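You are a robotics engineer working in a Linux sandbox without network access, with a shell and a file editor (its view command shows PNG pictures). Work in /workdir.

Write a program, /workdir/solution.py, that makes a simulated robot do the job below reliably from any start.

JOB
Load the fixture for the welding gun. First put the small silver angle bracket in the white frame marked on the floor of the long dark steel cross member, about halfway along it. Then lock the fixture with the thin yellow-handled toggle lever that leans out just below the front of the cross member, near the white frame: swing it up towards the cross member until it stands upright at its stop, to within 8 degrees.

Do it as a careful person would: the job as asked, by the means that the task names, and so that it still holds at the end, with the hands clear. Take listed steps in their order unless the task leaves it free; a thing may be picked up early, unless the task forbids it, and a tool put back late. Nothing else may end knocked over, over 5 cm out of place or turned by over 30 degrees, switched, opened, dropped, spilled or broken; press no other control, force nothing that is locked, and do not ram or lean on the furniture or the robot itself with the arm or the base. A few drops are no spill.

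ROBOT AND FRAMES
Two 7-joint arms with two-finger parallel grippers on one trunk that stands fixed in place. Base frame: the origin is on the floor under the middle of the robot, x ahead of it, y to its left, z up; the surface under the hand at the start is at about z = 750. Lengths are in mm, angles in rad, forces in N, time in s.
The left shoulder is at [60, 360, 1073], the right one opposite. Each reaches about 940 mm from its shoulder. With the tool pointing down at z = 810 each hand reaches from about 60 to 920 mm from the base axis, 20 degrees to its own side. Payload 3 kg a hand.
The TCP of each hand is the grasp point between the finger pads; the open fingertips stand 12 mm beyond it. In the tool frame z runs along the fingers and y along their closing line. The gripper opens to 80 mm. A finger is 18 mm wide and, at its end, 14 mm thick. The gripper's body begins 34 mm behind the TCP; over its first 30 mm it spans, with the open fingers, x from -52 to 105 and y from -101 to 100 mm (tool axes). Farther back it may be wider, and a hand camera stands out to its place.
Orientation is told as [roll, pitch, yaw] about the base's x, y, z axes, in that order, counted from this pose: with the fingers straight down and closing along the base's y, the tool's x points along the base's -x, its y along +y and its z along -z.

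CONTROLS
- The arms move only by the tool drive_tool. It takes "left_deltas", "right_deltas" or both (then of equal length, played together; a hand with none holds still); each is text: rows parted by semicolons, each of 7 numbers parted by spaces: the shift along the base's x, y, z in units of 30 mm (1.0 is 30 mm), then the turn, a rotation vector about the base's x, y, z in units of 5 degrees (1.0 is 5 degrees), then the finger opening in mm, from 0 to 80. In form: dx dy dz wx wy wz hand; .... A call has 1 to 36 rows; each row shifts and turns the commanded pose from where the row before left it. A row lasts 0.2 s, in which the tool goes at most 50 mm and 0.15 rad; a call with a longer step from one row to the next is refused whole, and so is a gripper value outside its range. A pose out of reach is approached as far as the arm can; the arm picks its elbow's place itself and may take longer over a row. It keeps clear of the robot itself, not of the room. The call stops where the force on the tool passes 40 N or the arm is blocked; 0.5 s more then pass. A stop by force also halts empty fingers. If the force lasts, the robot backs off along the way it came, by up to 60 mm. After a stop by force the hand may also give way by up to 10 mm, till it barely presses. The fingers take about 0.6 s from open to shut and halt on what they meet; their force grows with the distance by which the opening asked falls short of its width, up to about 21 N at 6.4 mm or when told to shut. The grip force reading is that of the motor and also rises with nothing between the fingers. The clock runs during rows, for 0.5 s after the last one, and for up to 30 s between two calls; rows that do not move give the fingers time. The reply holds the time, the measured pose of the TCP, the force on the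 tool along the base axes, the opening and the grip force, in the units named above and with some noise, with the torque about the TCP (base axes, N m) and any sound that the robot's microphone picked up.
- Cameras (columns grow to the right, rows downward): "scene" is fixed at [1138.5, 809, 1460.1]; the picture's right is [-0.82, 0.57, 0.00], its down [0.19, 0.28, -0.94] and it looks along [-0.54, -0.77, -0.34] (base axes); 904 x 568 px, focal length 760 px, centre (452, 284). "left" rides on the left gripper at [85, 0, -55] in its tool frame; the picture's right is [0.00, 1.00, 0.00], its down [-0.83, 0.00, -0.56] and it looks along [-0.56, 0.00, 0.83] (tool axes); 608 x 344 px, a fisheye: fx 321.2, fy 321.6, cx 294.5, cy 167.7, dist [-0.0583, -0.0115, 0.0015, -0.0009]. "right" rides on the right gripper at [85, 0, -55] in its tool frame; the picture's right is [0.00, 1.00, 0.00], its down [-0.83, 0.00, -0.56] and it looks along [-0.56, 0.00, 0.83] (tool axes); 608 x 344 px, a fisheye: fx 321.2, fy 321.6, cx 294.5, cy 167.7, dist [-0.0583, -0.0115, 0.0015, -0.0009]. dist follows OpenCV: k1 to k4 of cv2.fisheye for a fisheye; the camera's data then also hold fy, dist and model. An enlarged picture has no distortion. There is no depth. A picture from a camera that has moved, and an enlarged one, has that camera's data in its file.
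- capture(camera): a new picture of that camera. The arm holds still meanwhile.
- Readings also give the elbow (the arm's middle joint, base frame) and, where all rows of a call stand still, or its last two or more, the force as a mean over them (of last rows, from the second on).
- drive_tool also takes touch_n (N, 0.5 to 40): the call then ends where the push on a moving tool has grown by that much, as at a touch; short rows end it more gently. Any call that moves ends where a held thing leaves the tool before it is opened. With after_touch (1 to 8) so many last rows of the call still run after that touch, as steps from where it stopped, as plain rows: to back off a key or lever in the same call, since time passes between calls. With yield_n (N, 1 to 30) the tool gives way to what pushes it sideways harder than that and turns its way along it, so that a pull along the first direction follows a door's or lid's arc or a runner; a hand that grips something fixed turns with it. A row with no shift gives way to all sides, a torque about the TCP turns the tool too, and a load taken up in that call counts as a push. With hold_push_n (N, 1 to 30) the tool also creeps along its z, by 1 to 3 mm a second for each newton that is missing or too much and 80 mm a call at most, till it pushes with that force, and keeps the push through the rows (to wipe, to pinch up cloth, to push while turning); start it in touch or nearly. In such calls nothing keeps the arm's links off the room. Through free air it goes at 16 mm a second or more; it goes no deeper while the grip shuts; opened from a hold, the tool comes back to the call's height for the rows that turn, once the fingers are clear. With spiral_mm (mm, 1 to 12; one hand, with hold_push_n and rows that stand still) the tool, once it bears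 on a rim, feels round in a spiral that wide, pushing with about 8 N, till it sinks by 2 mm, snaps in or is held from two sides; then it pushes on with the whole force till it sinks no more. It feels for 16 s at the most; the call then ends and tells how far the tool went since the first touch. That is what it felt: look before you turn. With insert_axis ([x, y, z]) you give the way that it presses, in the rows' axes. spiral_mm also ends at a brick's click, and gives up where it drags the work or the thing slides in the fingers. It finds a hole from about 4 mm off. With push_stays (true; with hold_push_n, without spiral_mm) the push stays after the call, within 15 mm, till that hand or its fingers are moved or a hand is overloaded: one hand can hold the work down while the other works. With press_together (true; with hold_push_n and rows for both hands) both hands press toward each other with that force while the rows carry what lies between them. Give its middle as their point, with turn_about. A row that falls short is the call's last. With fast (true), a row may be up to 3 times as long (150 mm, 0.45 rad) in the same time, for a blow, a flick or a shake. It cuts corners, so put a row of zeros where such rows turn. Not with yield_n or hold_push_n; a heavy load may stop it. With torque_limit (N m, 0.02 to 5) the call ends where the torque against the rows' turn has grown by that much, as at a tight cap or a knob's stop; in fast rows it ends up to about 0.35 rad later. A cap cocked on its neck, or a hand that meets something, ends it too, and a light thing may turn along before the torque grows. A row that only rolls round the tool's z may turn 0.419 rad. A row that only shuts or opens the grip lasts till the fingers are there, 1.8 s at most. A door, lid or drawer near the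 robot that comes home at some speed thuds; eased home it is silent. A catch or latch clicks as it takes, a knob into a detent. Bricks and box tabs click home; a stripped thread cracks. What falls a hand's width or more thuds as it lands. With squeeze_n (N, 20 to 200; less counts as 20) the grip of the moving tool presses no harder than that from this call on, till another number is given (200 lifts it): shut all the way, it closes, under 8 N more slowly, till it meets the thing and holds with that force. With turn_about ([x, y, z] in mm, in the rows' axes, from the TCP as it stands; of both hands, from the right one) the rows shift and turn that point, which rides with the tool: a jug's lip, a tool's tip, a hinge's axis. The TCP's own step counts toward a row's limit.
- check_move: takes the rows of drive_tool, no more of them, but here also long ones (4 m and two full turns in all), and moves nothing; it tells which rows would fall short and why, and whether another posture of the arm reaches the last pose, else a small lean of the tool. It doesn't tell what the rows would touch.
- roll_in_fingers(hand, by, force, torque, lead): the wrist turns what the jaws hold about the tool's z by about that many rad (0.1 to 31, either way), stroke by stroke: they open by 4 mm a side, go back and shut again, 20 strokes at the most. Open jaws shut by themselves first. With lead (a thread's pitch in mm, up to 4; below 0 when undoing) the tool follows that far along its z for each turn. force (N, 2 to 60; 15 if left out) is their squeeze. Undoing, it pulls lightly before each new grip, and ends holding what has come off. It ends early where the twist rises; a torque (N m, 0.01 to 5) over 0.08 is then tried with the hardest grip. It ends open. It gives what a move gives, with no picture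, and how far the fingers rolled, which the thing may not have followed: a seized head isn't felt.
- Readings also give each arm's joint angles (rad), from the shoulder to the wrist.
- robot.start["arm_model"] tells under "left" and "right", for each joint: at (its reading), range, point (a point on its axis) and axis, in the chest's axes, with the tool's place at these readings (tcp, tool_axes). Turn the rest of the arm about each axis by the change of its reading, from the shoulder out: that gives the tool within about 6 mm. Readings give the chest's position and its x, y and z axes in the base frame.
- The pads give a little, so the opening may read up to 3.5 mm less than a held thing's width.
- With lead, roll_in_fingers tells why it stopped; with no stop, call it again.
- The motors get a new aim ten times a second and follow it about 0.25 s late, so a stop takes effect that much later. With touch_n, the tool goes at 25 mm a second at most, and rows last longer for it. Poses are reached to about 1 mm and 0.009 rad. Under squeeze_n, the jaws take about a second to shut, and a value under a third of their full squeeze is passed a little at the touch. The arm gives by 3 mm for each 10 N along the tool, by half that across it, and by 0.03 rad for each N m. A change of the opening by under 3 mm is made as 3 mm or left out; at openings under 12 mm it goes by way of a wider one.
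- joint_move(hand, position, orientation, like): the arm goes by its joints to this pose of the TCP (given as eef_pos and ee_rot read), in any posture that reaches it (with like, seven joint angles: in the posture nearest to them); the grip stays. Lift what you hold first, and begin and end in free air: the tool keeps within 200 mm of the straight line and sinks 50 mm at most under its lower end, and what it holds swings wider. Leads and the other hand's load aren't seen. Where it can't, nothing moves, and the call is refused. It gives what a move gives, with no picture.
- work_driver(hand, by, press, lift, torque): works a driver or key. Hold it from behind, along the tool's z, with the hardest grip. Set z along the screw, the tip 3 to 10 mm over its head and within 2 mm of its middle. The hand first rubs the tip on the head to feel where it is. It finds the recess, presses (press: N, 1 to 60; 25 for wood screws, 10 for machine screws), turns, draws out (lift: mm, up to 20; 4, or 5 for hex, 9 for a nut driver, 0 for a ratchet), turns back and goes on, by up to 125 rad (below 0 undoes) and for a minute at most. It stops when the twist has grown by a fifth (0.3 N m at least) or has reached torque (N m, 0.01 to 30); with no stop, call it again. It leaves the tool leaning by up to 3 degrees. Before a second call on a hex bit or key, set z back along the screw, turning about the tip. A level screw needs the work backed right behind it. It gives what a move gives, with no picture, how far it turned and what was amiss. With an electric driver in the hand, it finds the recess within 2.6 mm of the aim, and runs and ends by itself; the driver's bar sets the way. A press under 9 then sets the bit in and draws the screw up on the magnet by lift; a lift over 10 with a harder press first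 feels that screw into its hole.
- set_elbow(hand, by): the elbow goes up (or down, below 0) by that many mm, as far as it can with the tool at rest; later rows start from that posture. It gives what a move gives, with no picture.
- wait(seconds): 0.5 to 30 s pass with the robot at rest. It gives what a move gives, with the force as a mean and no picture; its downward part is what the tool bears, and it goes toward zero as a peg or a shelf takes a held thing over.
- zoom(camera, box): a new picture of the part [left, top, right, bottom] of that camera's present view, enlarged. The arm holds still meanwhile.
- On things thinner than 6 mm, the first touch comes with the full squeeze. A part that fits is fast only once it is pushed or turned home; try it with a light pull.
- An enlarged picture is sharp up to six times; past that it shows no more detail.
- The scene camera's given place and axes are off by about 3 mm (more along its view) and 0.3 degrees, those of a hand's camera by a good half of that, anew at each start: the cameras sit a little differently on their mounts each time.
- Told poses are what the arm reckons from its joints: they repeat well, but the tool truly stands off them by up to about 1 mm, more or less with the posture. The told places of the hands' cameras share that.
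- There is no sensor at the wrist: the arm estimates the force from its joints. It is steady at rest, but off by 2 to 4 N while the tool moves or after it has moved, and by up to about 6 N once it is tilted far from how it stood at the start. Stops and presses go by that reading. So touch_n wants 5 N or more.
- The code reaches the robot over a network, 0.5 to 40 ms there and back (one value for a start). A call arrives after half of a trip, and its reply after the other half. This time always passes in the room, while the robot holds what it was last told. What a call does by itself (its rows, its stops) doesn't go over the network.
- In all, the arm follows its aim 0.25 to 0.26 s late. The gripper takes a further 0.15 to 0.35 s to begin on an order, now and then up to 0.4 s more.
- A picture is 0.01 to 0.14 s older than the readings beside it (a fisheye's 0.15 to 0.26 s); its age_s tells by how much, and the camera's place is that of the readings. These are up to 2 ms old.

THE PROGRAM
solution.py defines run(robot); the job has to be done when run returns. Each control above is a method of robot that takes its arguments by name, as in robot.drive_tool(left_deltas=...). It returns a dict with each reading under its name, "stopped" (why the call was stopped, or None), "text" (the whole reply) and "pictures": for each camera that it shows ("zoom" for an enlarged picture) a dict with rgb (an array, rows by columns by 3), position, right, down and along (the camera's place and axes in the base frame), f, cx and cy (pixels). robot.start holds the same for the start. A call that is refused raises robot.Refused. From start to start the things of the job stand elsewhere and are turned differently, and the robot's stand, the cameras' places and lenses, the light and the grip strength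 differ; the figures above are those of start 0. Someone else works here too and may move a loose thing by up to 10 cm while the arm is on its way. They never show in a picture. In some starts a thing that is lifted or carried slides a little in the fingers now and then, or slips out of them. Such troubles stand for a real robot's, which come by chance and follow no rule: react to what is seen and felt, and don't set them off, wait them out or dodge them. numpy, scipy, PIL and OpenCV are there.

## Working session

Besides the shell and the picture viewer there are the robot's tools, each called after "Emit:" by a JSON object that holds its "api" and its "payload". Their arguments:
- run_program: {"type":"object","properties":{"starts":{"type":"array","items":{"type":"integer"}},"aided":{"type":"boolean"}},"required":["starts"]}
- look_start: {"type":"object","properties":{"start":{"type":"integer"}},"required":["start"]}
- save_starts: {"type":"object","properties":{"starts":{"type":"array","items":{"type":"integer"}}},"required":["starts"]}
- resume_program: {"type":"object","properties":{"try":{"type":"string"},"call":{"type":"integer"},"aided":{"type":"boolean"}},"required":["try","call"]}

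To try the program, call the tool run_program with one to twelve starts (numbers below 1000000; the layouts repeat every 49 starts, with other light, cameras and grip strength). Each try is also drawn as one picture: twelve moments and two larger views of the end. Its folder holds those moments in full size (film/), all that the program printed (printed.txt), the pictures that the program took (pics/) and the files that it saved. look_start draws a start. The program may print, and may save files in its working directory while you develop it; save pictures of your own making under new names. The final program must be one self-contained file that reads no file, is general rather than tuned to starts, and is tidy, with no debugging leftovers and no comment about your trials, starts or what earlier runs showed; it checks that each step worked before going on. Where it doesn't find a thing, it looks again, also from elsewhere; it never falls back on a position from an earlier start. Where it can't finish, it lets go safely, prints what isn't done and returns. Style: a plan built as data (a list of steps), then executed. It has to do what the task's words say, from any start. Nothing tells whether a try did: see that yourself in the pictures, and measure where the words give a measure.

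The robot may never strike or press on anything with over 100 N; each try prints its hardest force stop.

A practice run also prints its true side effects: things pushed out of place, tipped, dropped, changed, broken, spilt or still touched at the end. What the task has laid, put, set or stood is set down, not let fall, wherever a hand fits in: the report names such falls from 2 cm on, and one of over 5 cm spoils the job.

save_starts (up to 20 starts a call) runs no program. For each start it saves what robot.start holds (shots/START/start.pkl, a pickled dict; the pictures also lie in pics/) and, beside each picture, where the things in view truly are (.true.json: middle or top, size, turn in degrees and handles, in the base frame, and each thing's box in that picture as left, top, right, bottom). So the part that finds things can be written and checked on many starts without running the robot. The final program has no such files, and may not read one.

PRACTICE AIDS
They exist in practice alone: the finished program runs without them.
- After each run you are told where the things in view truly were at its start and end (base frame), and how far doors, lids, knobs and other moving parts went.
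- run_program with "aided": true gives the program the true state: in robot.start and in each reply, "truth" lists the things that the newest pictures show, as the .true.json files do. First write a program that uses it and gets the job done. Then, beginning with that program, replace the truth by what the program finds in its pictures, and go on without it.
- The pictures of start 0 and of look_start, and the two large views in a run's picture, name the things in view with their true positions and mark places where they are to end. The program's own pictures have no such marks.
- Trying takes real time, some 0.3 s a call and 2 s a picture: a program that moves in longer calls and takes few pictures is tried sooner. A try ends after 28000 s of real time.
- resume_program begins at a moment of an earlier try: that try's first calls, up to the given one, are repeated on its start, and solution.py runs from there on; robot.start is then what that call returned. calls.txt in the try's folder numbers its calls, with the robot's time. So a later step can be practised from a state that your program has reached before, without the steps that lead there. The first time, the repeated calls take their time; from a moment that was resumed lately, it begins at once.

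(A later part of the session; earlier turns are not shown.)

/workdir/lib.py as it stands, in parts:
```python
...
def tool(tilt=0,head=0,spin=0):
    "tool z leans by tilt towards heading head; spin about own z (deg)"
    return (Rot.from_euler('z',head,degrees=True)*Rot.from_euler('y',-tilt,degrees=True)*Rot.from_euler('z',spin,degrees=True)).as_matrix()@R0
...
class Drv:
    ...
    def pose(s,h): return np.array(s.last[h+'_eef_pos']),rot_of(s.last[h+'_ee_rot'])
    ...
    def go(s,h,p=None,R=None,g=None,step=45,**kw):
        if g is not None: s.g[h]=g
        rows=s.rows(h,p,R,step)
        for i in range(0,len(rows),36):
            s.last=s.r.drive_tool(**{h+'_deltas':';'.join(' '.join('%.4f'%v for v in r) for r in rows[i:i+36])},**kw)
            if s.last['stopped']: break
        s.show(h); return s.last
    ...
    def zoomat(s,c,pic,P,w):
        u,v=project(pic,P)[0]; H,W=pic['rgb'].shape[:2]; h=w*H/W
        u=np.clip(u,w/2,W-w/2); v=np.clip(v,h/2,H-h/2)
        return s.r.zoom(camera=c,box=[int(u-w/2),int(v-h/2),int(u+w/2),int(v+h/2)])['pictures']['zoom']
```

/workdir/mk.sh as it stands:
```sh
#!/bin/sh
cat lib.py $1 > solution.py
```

View /workdir/v/a.png

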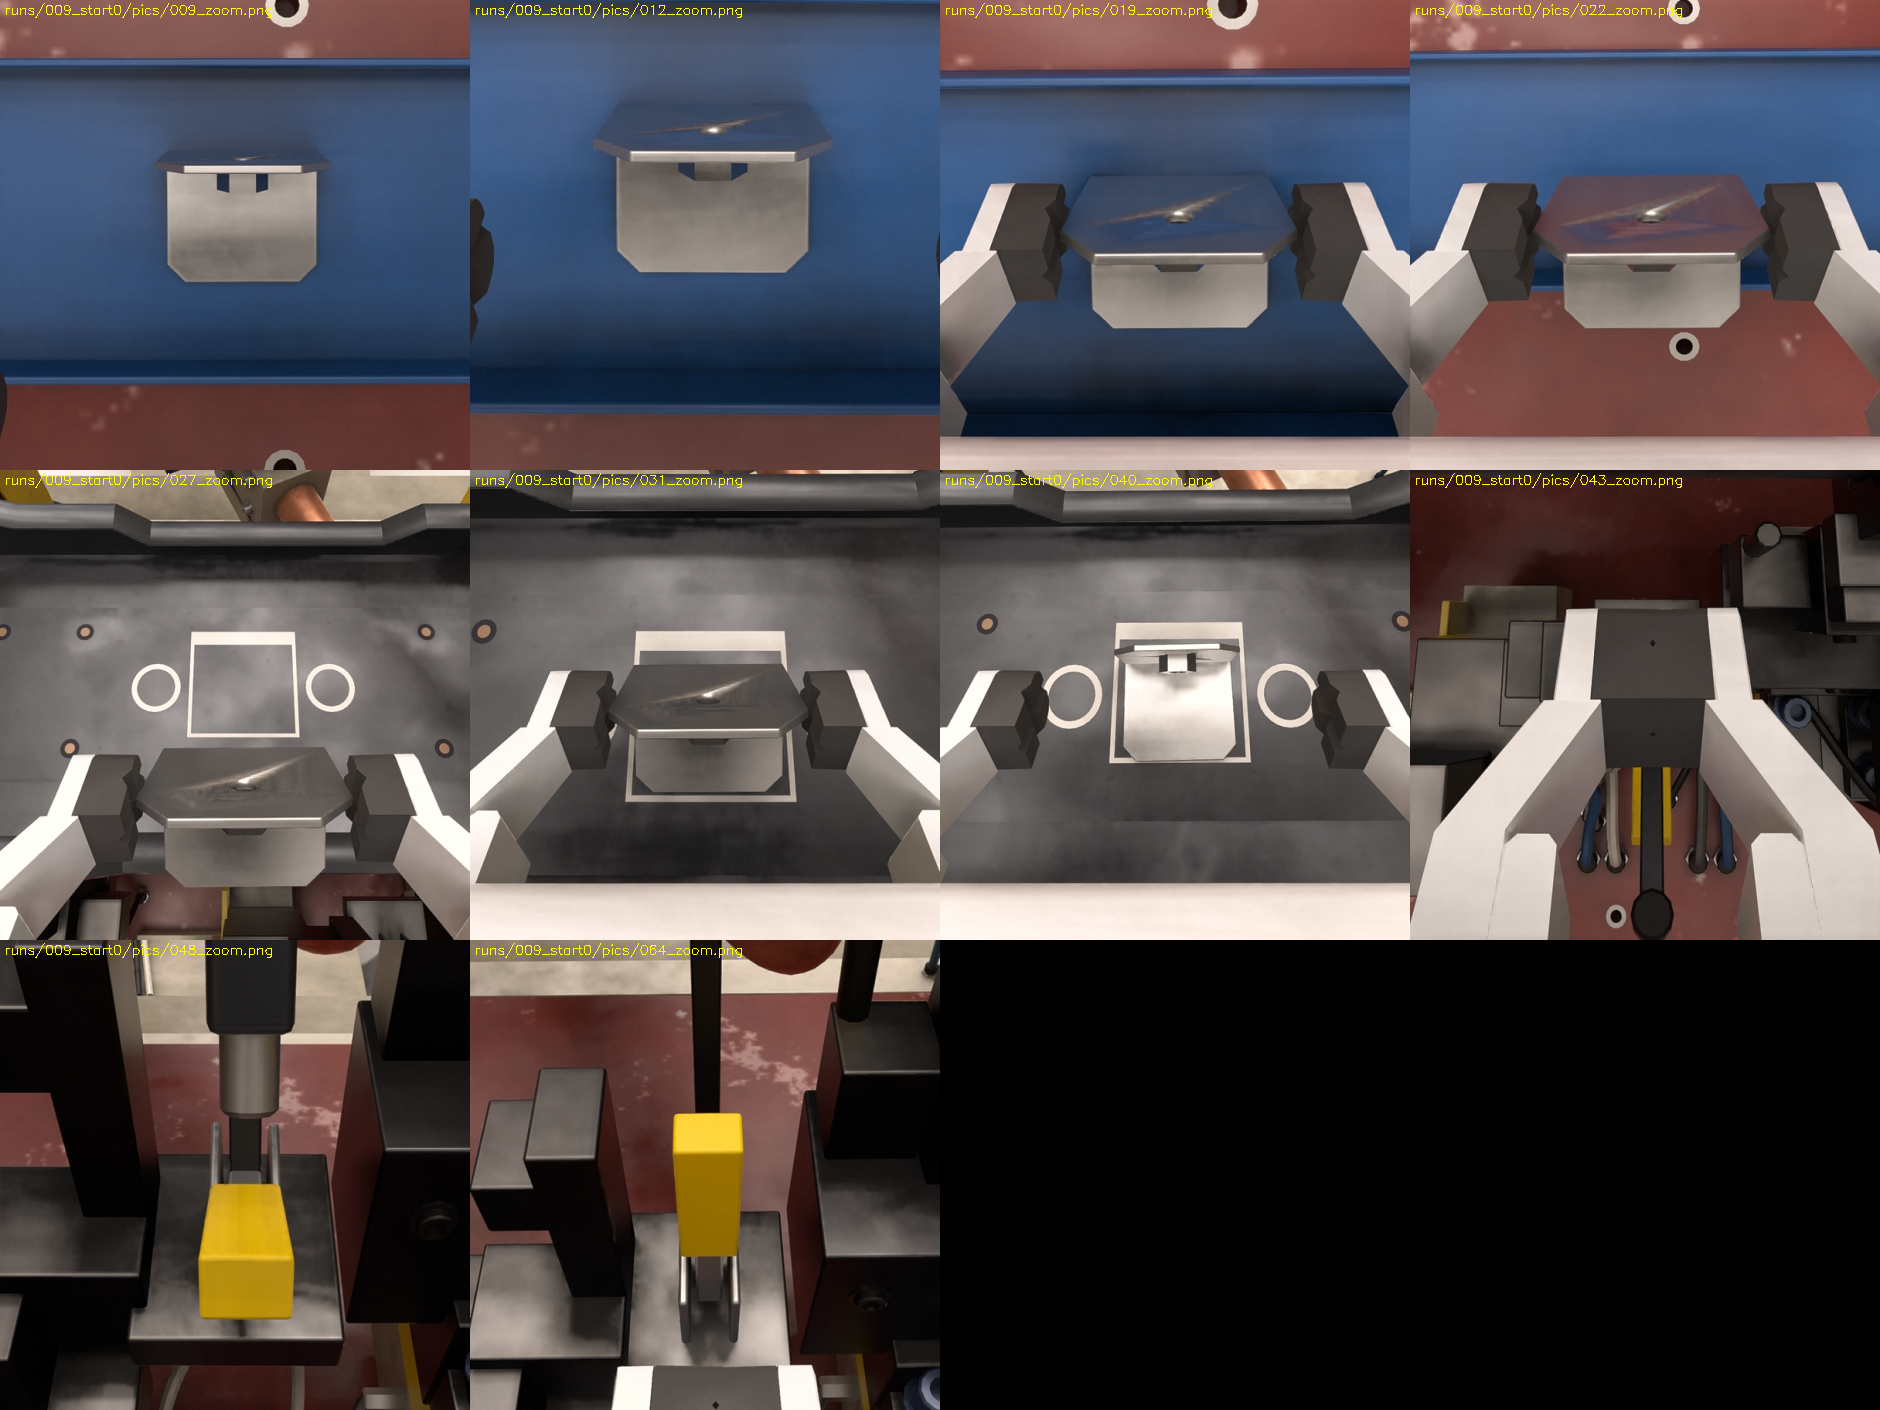

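View /workdir/v/b.png

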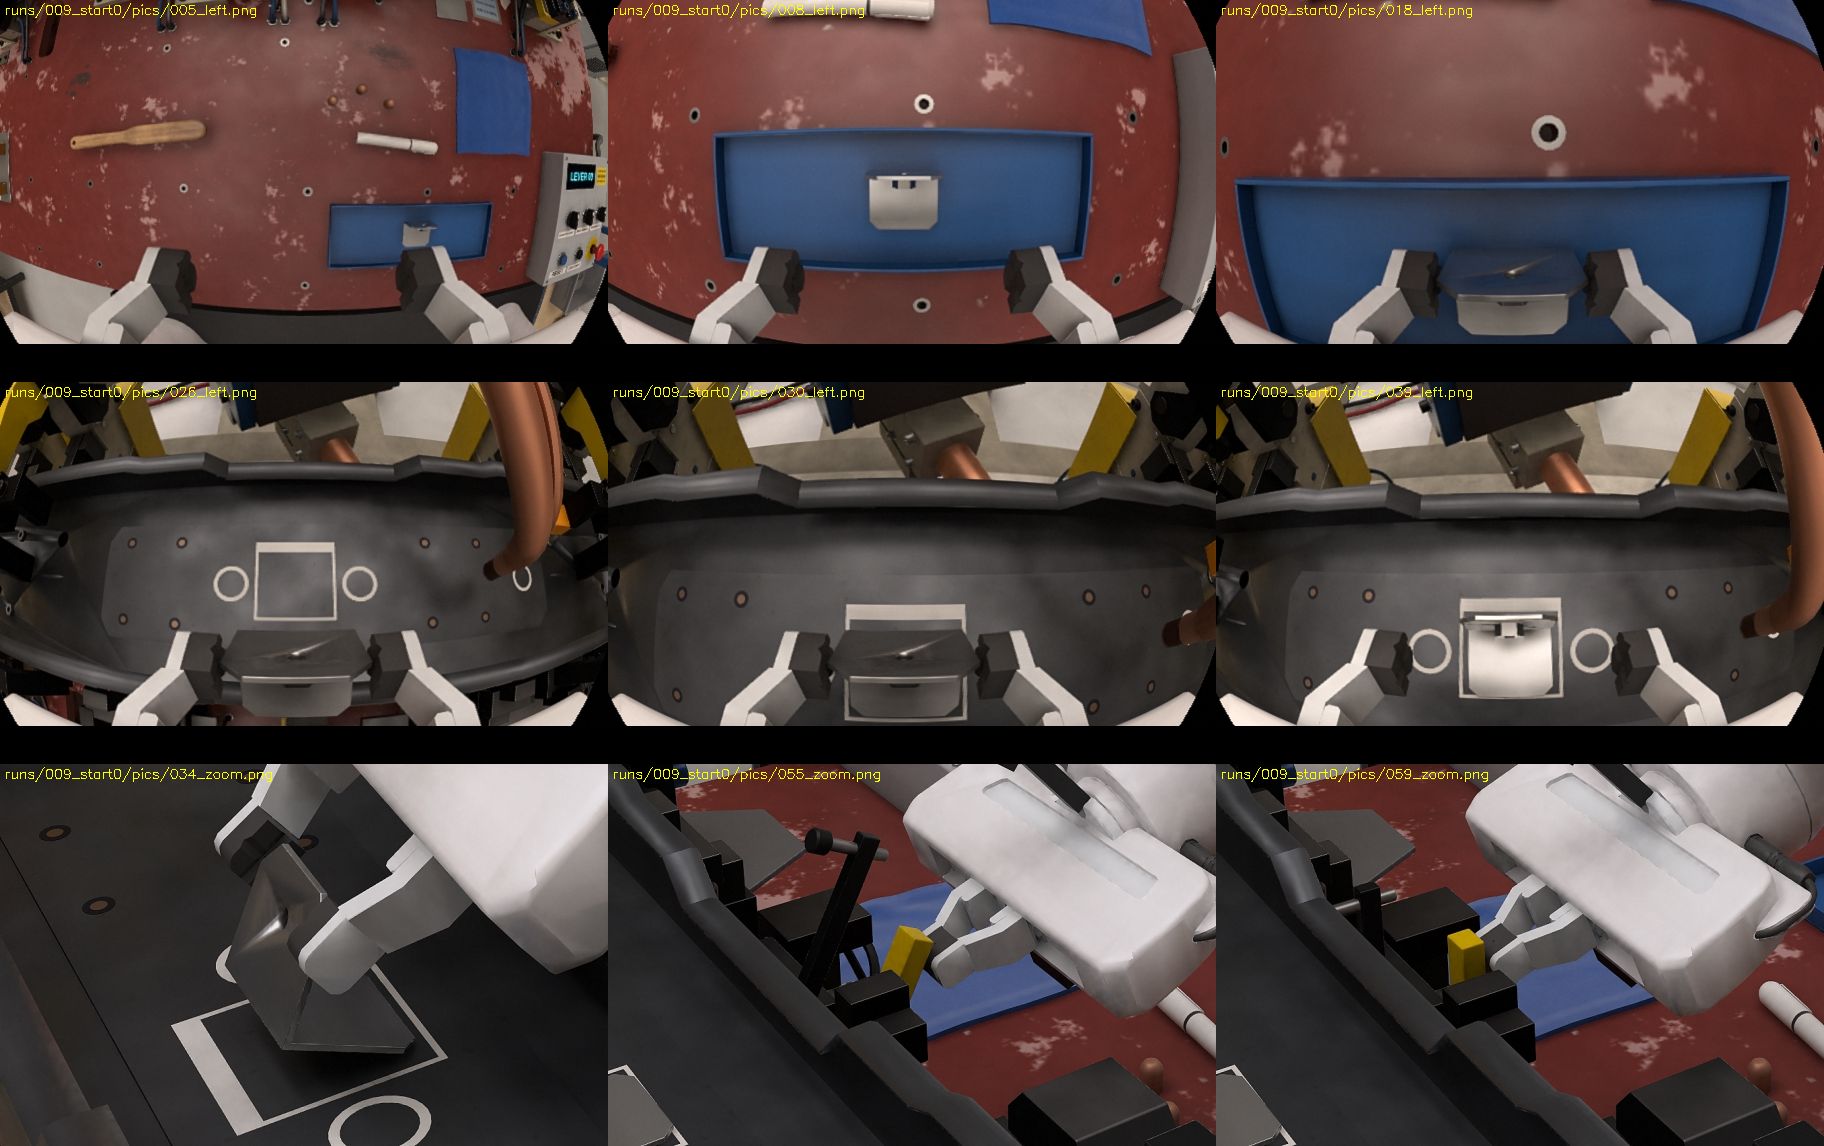

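```bash
cd /workdir; cat > t5.py <<'E'
import numpy as np
def wrist(p,th,dy):
    z=np.array([np.sin(th),0,-np.cos(th)]); c=np.array([p[0]-60,dy,p[1]-1073])-207*z
    a=c@z; r=np.sqrt(c@c-a*a); return np.hypot(a,r-88)
for dy in (190,140,90,40):
  for h,s in ((33,3),(35,3),(35,6),(37,3),(37,6),(39,6)):
    for short in (0,2):
      best=None
      for al in np.arange(0,45,0.5):
        a=np.radians(al); slide=0.6*(33-(33*np.cos(a)-12*np.sin(a)))
        G=np.array([948+slide-short+43*np.cos(a)-h*np.sin(a),1043+43*np.sin(a)+h*np.cos(a)])
        for t in np.arange(35,72,0.5):
            th=np.radians(t); p=G-s*np.array([np.sin(th),-np.cos(th)])
            cl=(p[0]-900)*np.cos(th)+(p[1]-1076)*np.sin(th)-52.4
            if cl>=2 and wrist(p,th,dy)<=718: best=(al,t,t-al,p.round(1).tolist()); break
        if best: break
      print(dy,h,s,short,best,end=' | ')
    print()
E
python3 t5.py
```

```text
190 33 3 0 (np.float64(23.5), np.float64(57.5), np.float64(34.0), [976.3, 1092.0]) | 190 33 3 2 (np.float64(23.0), np.float64(56.0), np.float64(33.0), [974.6, 1091.9]) | 
190 35 3 0 (np.float64(21.5), np.float64(58.0), np.float64(36.5), [976.7, 1092.9]) | 190 35 3 2 (np.float64(20.0), np.float64(57.0), np.float64(37.0), [975.6, 1092.2]) | 
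190 35 6 0 (np.float64(17.0), np.float64(58.0), np.float64(41.0), [976.8, 1092.2]) | 190 35 6 2 (np.float64(16.5), np.float64(56.5), np.float64(40.0), [975.1, 1092.1]) | 
190 37 3 0 (np.float64(19.0), np.float64(59.0), np.float64(40.0), [977.5, 1093.5]) | 190 37 3 2 (np.float64(17.0), np.float64(58.0), np.float64(41.0), [976.7, 1092.5]) | 
190 37 6 0 (np.float64(15.5), np.float64(58.5), np.float64(43.0), [977.1, 1093.3]) | 190 37 6 2 (np.float64(13.5), np.float64(57.5), np.float64(44.0), [976.3, 1092.2]) | 
190 39 6 0 (np.float64(13.0), np.float64(59.5), np.float64(46.5), [978.1, 1093.7]) | 190 39 6 2 (np.float64(11.5), np.float64(58.5), np.float64(47.0), [977.1, 1092.9]) | 
140 33 3 0 (np.float64(9.5), np.float64(55.0), np.float64(45.5), [984.0, 1084.4]) | 140 33 3 2 (np.float64(8.0), np.float64(54.0), np.float64(46.0), [982.8, 1083.4]) | 
140 35 3 0 (np.float64(6.5), np.float64(56.0), np.float64(49.5), [985.2, 1084.3]) | 140 35 3 2 (np.float64(6.0), np.float64(54.5), np.float64(48.5), [983.5, 1084.0]) | 
140 35 6 0 (np.float64(4.0), np.float64(55.0), np.float64(51.0), [984.1, 1084.4]) | 140 35 6 2 (np.float64(2.5), np.float64(54.0), np.float64(51.5), [982.9, 1083.4]) | 
140 37 3 0 (np.float64(5.0), np.float64(57.0), np.float64(52.0), [985.8, 1085.2]) | 140 37 3 2 (np.float64(3.5), np.float64(55.5), np.float64(52.0), [984.7, 1084.3]) | 
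140 37 6 0 (np.float64(2.0), np.float64(56.0), np.float64(54.0), [985.0, 1084.8]) | 140 37 6 2 (np.float64(0.5), np.float64(55.0), np.float64(54.5), [983.8, 1083.8]) | 
140 39 6 0 (np.float64(0.0), np.float64(57.0), np.float64(57.0), [986.0, 1085.3]) | 140 39 6 2 (np.float64(0.0), np.float64(55.5), np.float64(55.5), [984.1, 1085.4]) | 
90 33 3 0 (np.float64(0.0), np.float64(53.0), np.float64(53.0), [988.6, 1077.8]) | 90 33 3 2 (np.float64(0.0), np.float64(51.5), np.float64(51.5), [986.7, 1077.9]) | 
90 35 3 0 (np.float64(0.0), np.float64(53.0), np.float64(53.0), [988.6, 1079.8]) | 90 35 3 2 (np.float64(0.0), np.float64(51.5), np.float64(51.5), [986.7, 1079.9]) | 
90 35 6 0 (np.float64(0.0), np.float64(51.5), np.float64(51.5), [986.3, 1081.7]) | 90 35 6 2 (np.float64(0.0), np.float64(50.5), np.float64(50.5), [984.4, 1081.8]) | 
90 37 3 0 (np.float64(0.0), np.float64(53.0), np.float64(53.0), [988.6, 1081.8]) | 90 37 3 2 (np.float64(0.0), np.float64(52.0), np.float64(52.0), [986.6, 1081.8]) | 
90 37 6 0 (np.float64(0.0), np.float64(51.5), np.float64(51.5), [986.3, 1083.7]) | 90 37 6 2 (np.float64(0.0), np.float64(50.5), np.float64(50.5), [984.4, 1083.8]) | 
90 39 6 0 (np.float64(0.0), np.float64(52.0), np.float64(52.0), [986.3, 1085.7]) | 90 39 6 2 (np.float64(0.0), np.float64(50.5), np.float64(50.5), [984.4, 1085.8]) | 
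40 33 3 0 (np.float64(0.0), np.float64(50.0), np.float64(50.0), [988.7, 1077.9]) | 40 33 3 2 (np.float64(0.0), np.float64(49.0), np.float64(49.0), [986.7, 1078.0]) | 
40 35 3 0 (np.float64(0.0), np.float64(50.5), np.float64(50.5), [988.7, 1079.9]) | 40 35 3 2 (np.float64(0.0), np.float64(49.0), np.float64(49.0), [986.7, 1080.0]) | 
40 35 6 0 (np.float64(0.0), np.float64(49.0), np.float64(49.0), [986.5, 1081.9]) | 40 35 6 2 (np.float64(0.0), np.float64(48.0), np.float64(48.0), [984.5, 1082.0]) | 
40 37 3 0 (np.float64(0.0), np.float64(50.5), np.float64(50.5), [988.7, 1081.9]) | 40 37 3 2 (np.float64(0.0), np.float64(49.5), np.float64(49.5), [986.7, 1081.9]) | 
40 37 6 0 (np.float64(0.0), np.float64(49.0), np.float64(49.0), [986.5, 1083.9]) | 40 37 6 2 (np.float64(0.0), np.float64(48.0), np.float64(48.0), [984.5, 1084.0]) | 
40 39 6 0 (np.float64(0.0), np.float64(49.5), np.float64(49.5), [986.4, 1085.9]) | 40 39 6 2 (np.float64(0.0), np.float64(48.0), np.float64(48.0), [984.5, 1086.0]) | 
```

```bash
cd /workdir; cat > e6.py <<'E'
def wrist(p,th,dy):
    z=np.array([np.sin(th),0,-np.cos(th)]); c=np.array([p[0]-60,dy,p[1]-1073])-207*z
    a=c@z; r=np.sqrt(c@c-a*a); return np.hypot(a,r-88)
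def solve(dy,h,s,t0max):
    for al in np.arange(0,45,0.5):
        a=np.radians(al); slide=0.6*(33-(33*np.cos(a)-12*np.sin(a)))
        G=np.array([948+slide+43*np.cos(a)-h*np.sin(a),1043+43*np.sin(a)+h*np.cos(a)])
        for t in np.arange(35,min(72,al+t0max+.1),0.5):
            th=np.radians(t); p=G-s*np.array([np.sin(th),-np.cos(th)])
            if (p[0]-900)*np.cos(th)+(p[1]-1076)*np.sin(th)-52.4>=2.5 and wrist(p,th,dy)<=717.5: return t-al,t,p
def run(robot):
    d=Drv(robot); d.show=lambda h:None; data=[]
    def T(n,r=None):
        l=[t for t in (r or d.last)['truth'] if t['name'].startswith(n)]
        return l[0] if l else None
    def snap(tag,P=None,w=220):
        r=robot.capture(camera=h); pic=r['pictures'][h]; z=d.zoomat(h,pic,P,w) if P is not None else None
        d.last={**d.last,'truth':r['truth']}
        data.append(dict(tag=tag,pic=pic,zoom=z,truth=r['truth'],tcp=d.pose(h),opening=d.last[h+'_opening'],hand=h)); pickle.dump(data,open('data.pkl','wb')); log(tag)
    def log(tag):
        b=T('reinf'); p,R=d.pose(h)
        print(tag,'t',d.last['t'],'tcp',p.round(0),'o',d.last[h+'_opening'],b and (b['centre'],b['yaw'],b['tilt'],(R.T@(np.array(b['centre'])-p)).round(0).tolist()),d.last['stopped'] or '',d.last.get('sound') or '')
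    F=np.array(T('white')['top']); L=np.array(T('yellow')['pivot'])
    h,o=('left','right') if F[1]>0 else ('right','left'); s=1 if h=='left' else -1
    log('start'); d.go(o,[380,-450*s,1330])
    d.go(h,[500,200*s,1300],tool(0,-90),g=76)
    d.go(h,[400,130*s,1150],tool(30,0,-179)); snap('survey')
    hh,ss=35,5
    t0,t1,pp=solve(abs(F[1]-360*s),hh,ss,45); print(t0,t1,pp)
    R=tool(t0,0,180)
    for back in (120,45,45):
        b=np.array(T('reinf')['centre']); Y=Rot.from_euler('z',T('reinf')['yaw']+90,degrees=True).as_matrix(); R=Y@tool(t0,0,180)
        G=b+Y@[21,0,hh-22]; p=G-ss*R[:,2]
        d.go(h,p+Y@[-0.15*back,0,back],R); snap('look',b)
    d.go(h,p,R); d.go(h,p,R); log('at')
    d.go(h,g=0); d.go(h); log('shut')
    d.go(h,p+[0,0,60]); snap('lift',d.pose(h)[0]-[15,0,15],260)
    d.go(h,[450,F[1]*.6,1000],tool(t0,0,180)); log('mid1')
    d.go(h,[560,F[1]*.8,1180],tool(45,0,180)); log('mid2')
    R=tool(t1,0,180); p=np.array([pp[0],F[1],pp[1]])
    d.go(h,p+[-70,0,90],R); snap('over',F,300)
    d.go(h,p+[-3,0,15],R); d.go(h,p+[0,0,6],R); snap('hover',F,300)
    d.go(h,p,R,touch_n=6,step=2); log('down')
    d.go(h,g=72);d.go(h); log('open')
    d.go(h,p+[-15,0,50],R); snap('placed',F,300)
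    d.go(h,[840,L[1],1180],tool(50,0,180)); 
    d.go(h,[680,L[1],1130],tool(60,0,180)); snap('lever',L+[-30,0,30],200)
    R=tool(65,0,180)
    def tcp(ang,off):
        a=np.radians(ang); c=L+58*np.array([-np.sin(a),0,np.cos(a)])-off*np.array([np.cos(a),0,np.sin(a)])
        return c-10*R[:,2]-7*R[:,0]
    d.go(h,tcp(60,14)+[-45,0,50],R); snap('lever2',L+[-30,0,30],200)
    d.go(h,tcp(60,14)-30*R[:,2],R,g=0);d.go(h)
    d.go(h,tcp(60,14),R)
    for ang in range(50,-1,-25): d.go(h,tcp(ang,7),R,touch_n=15,step=4)
    d.go(h,d.pose(h)[0]+[-70,0,50],g=76); snap('locked',L+[0,0,50],200); print(T('yellow')['now'])
E
./mk.sh e6.py; cat > last.sh <<'E'
#!/bin/bash
for d in $(ls -d runs/* | tail -$1); do echo "== $d"; cut -c1-${2:-170} $d/printed.txt; done
E
chmod +x last.sh
```

```text
(no output)
```

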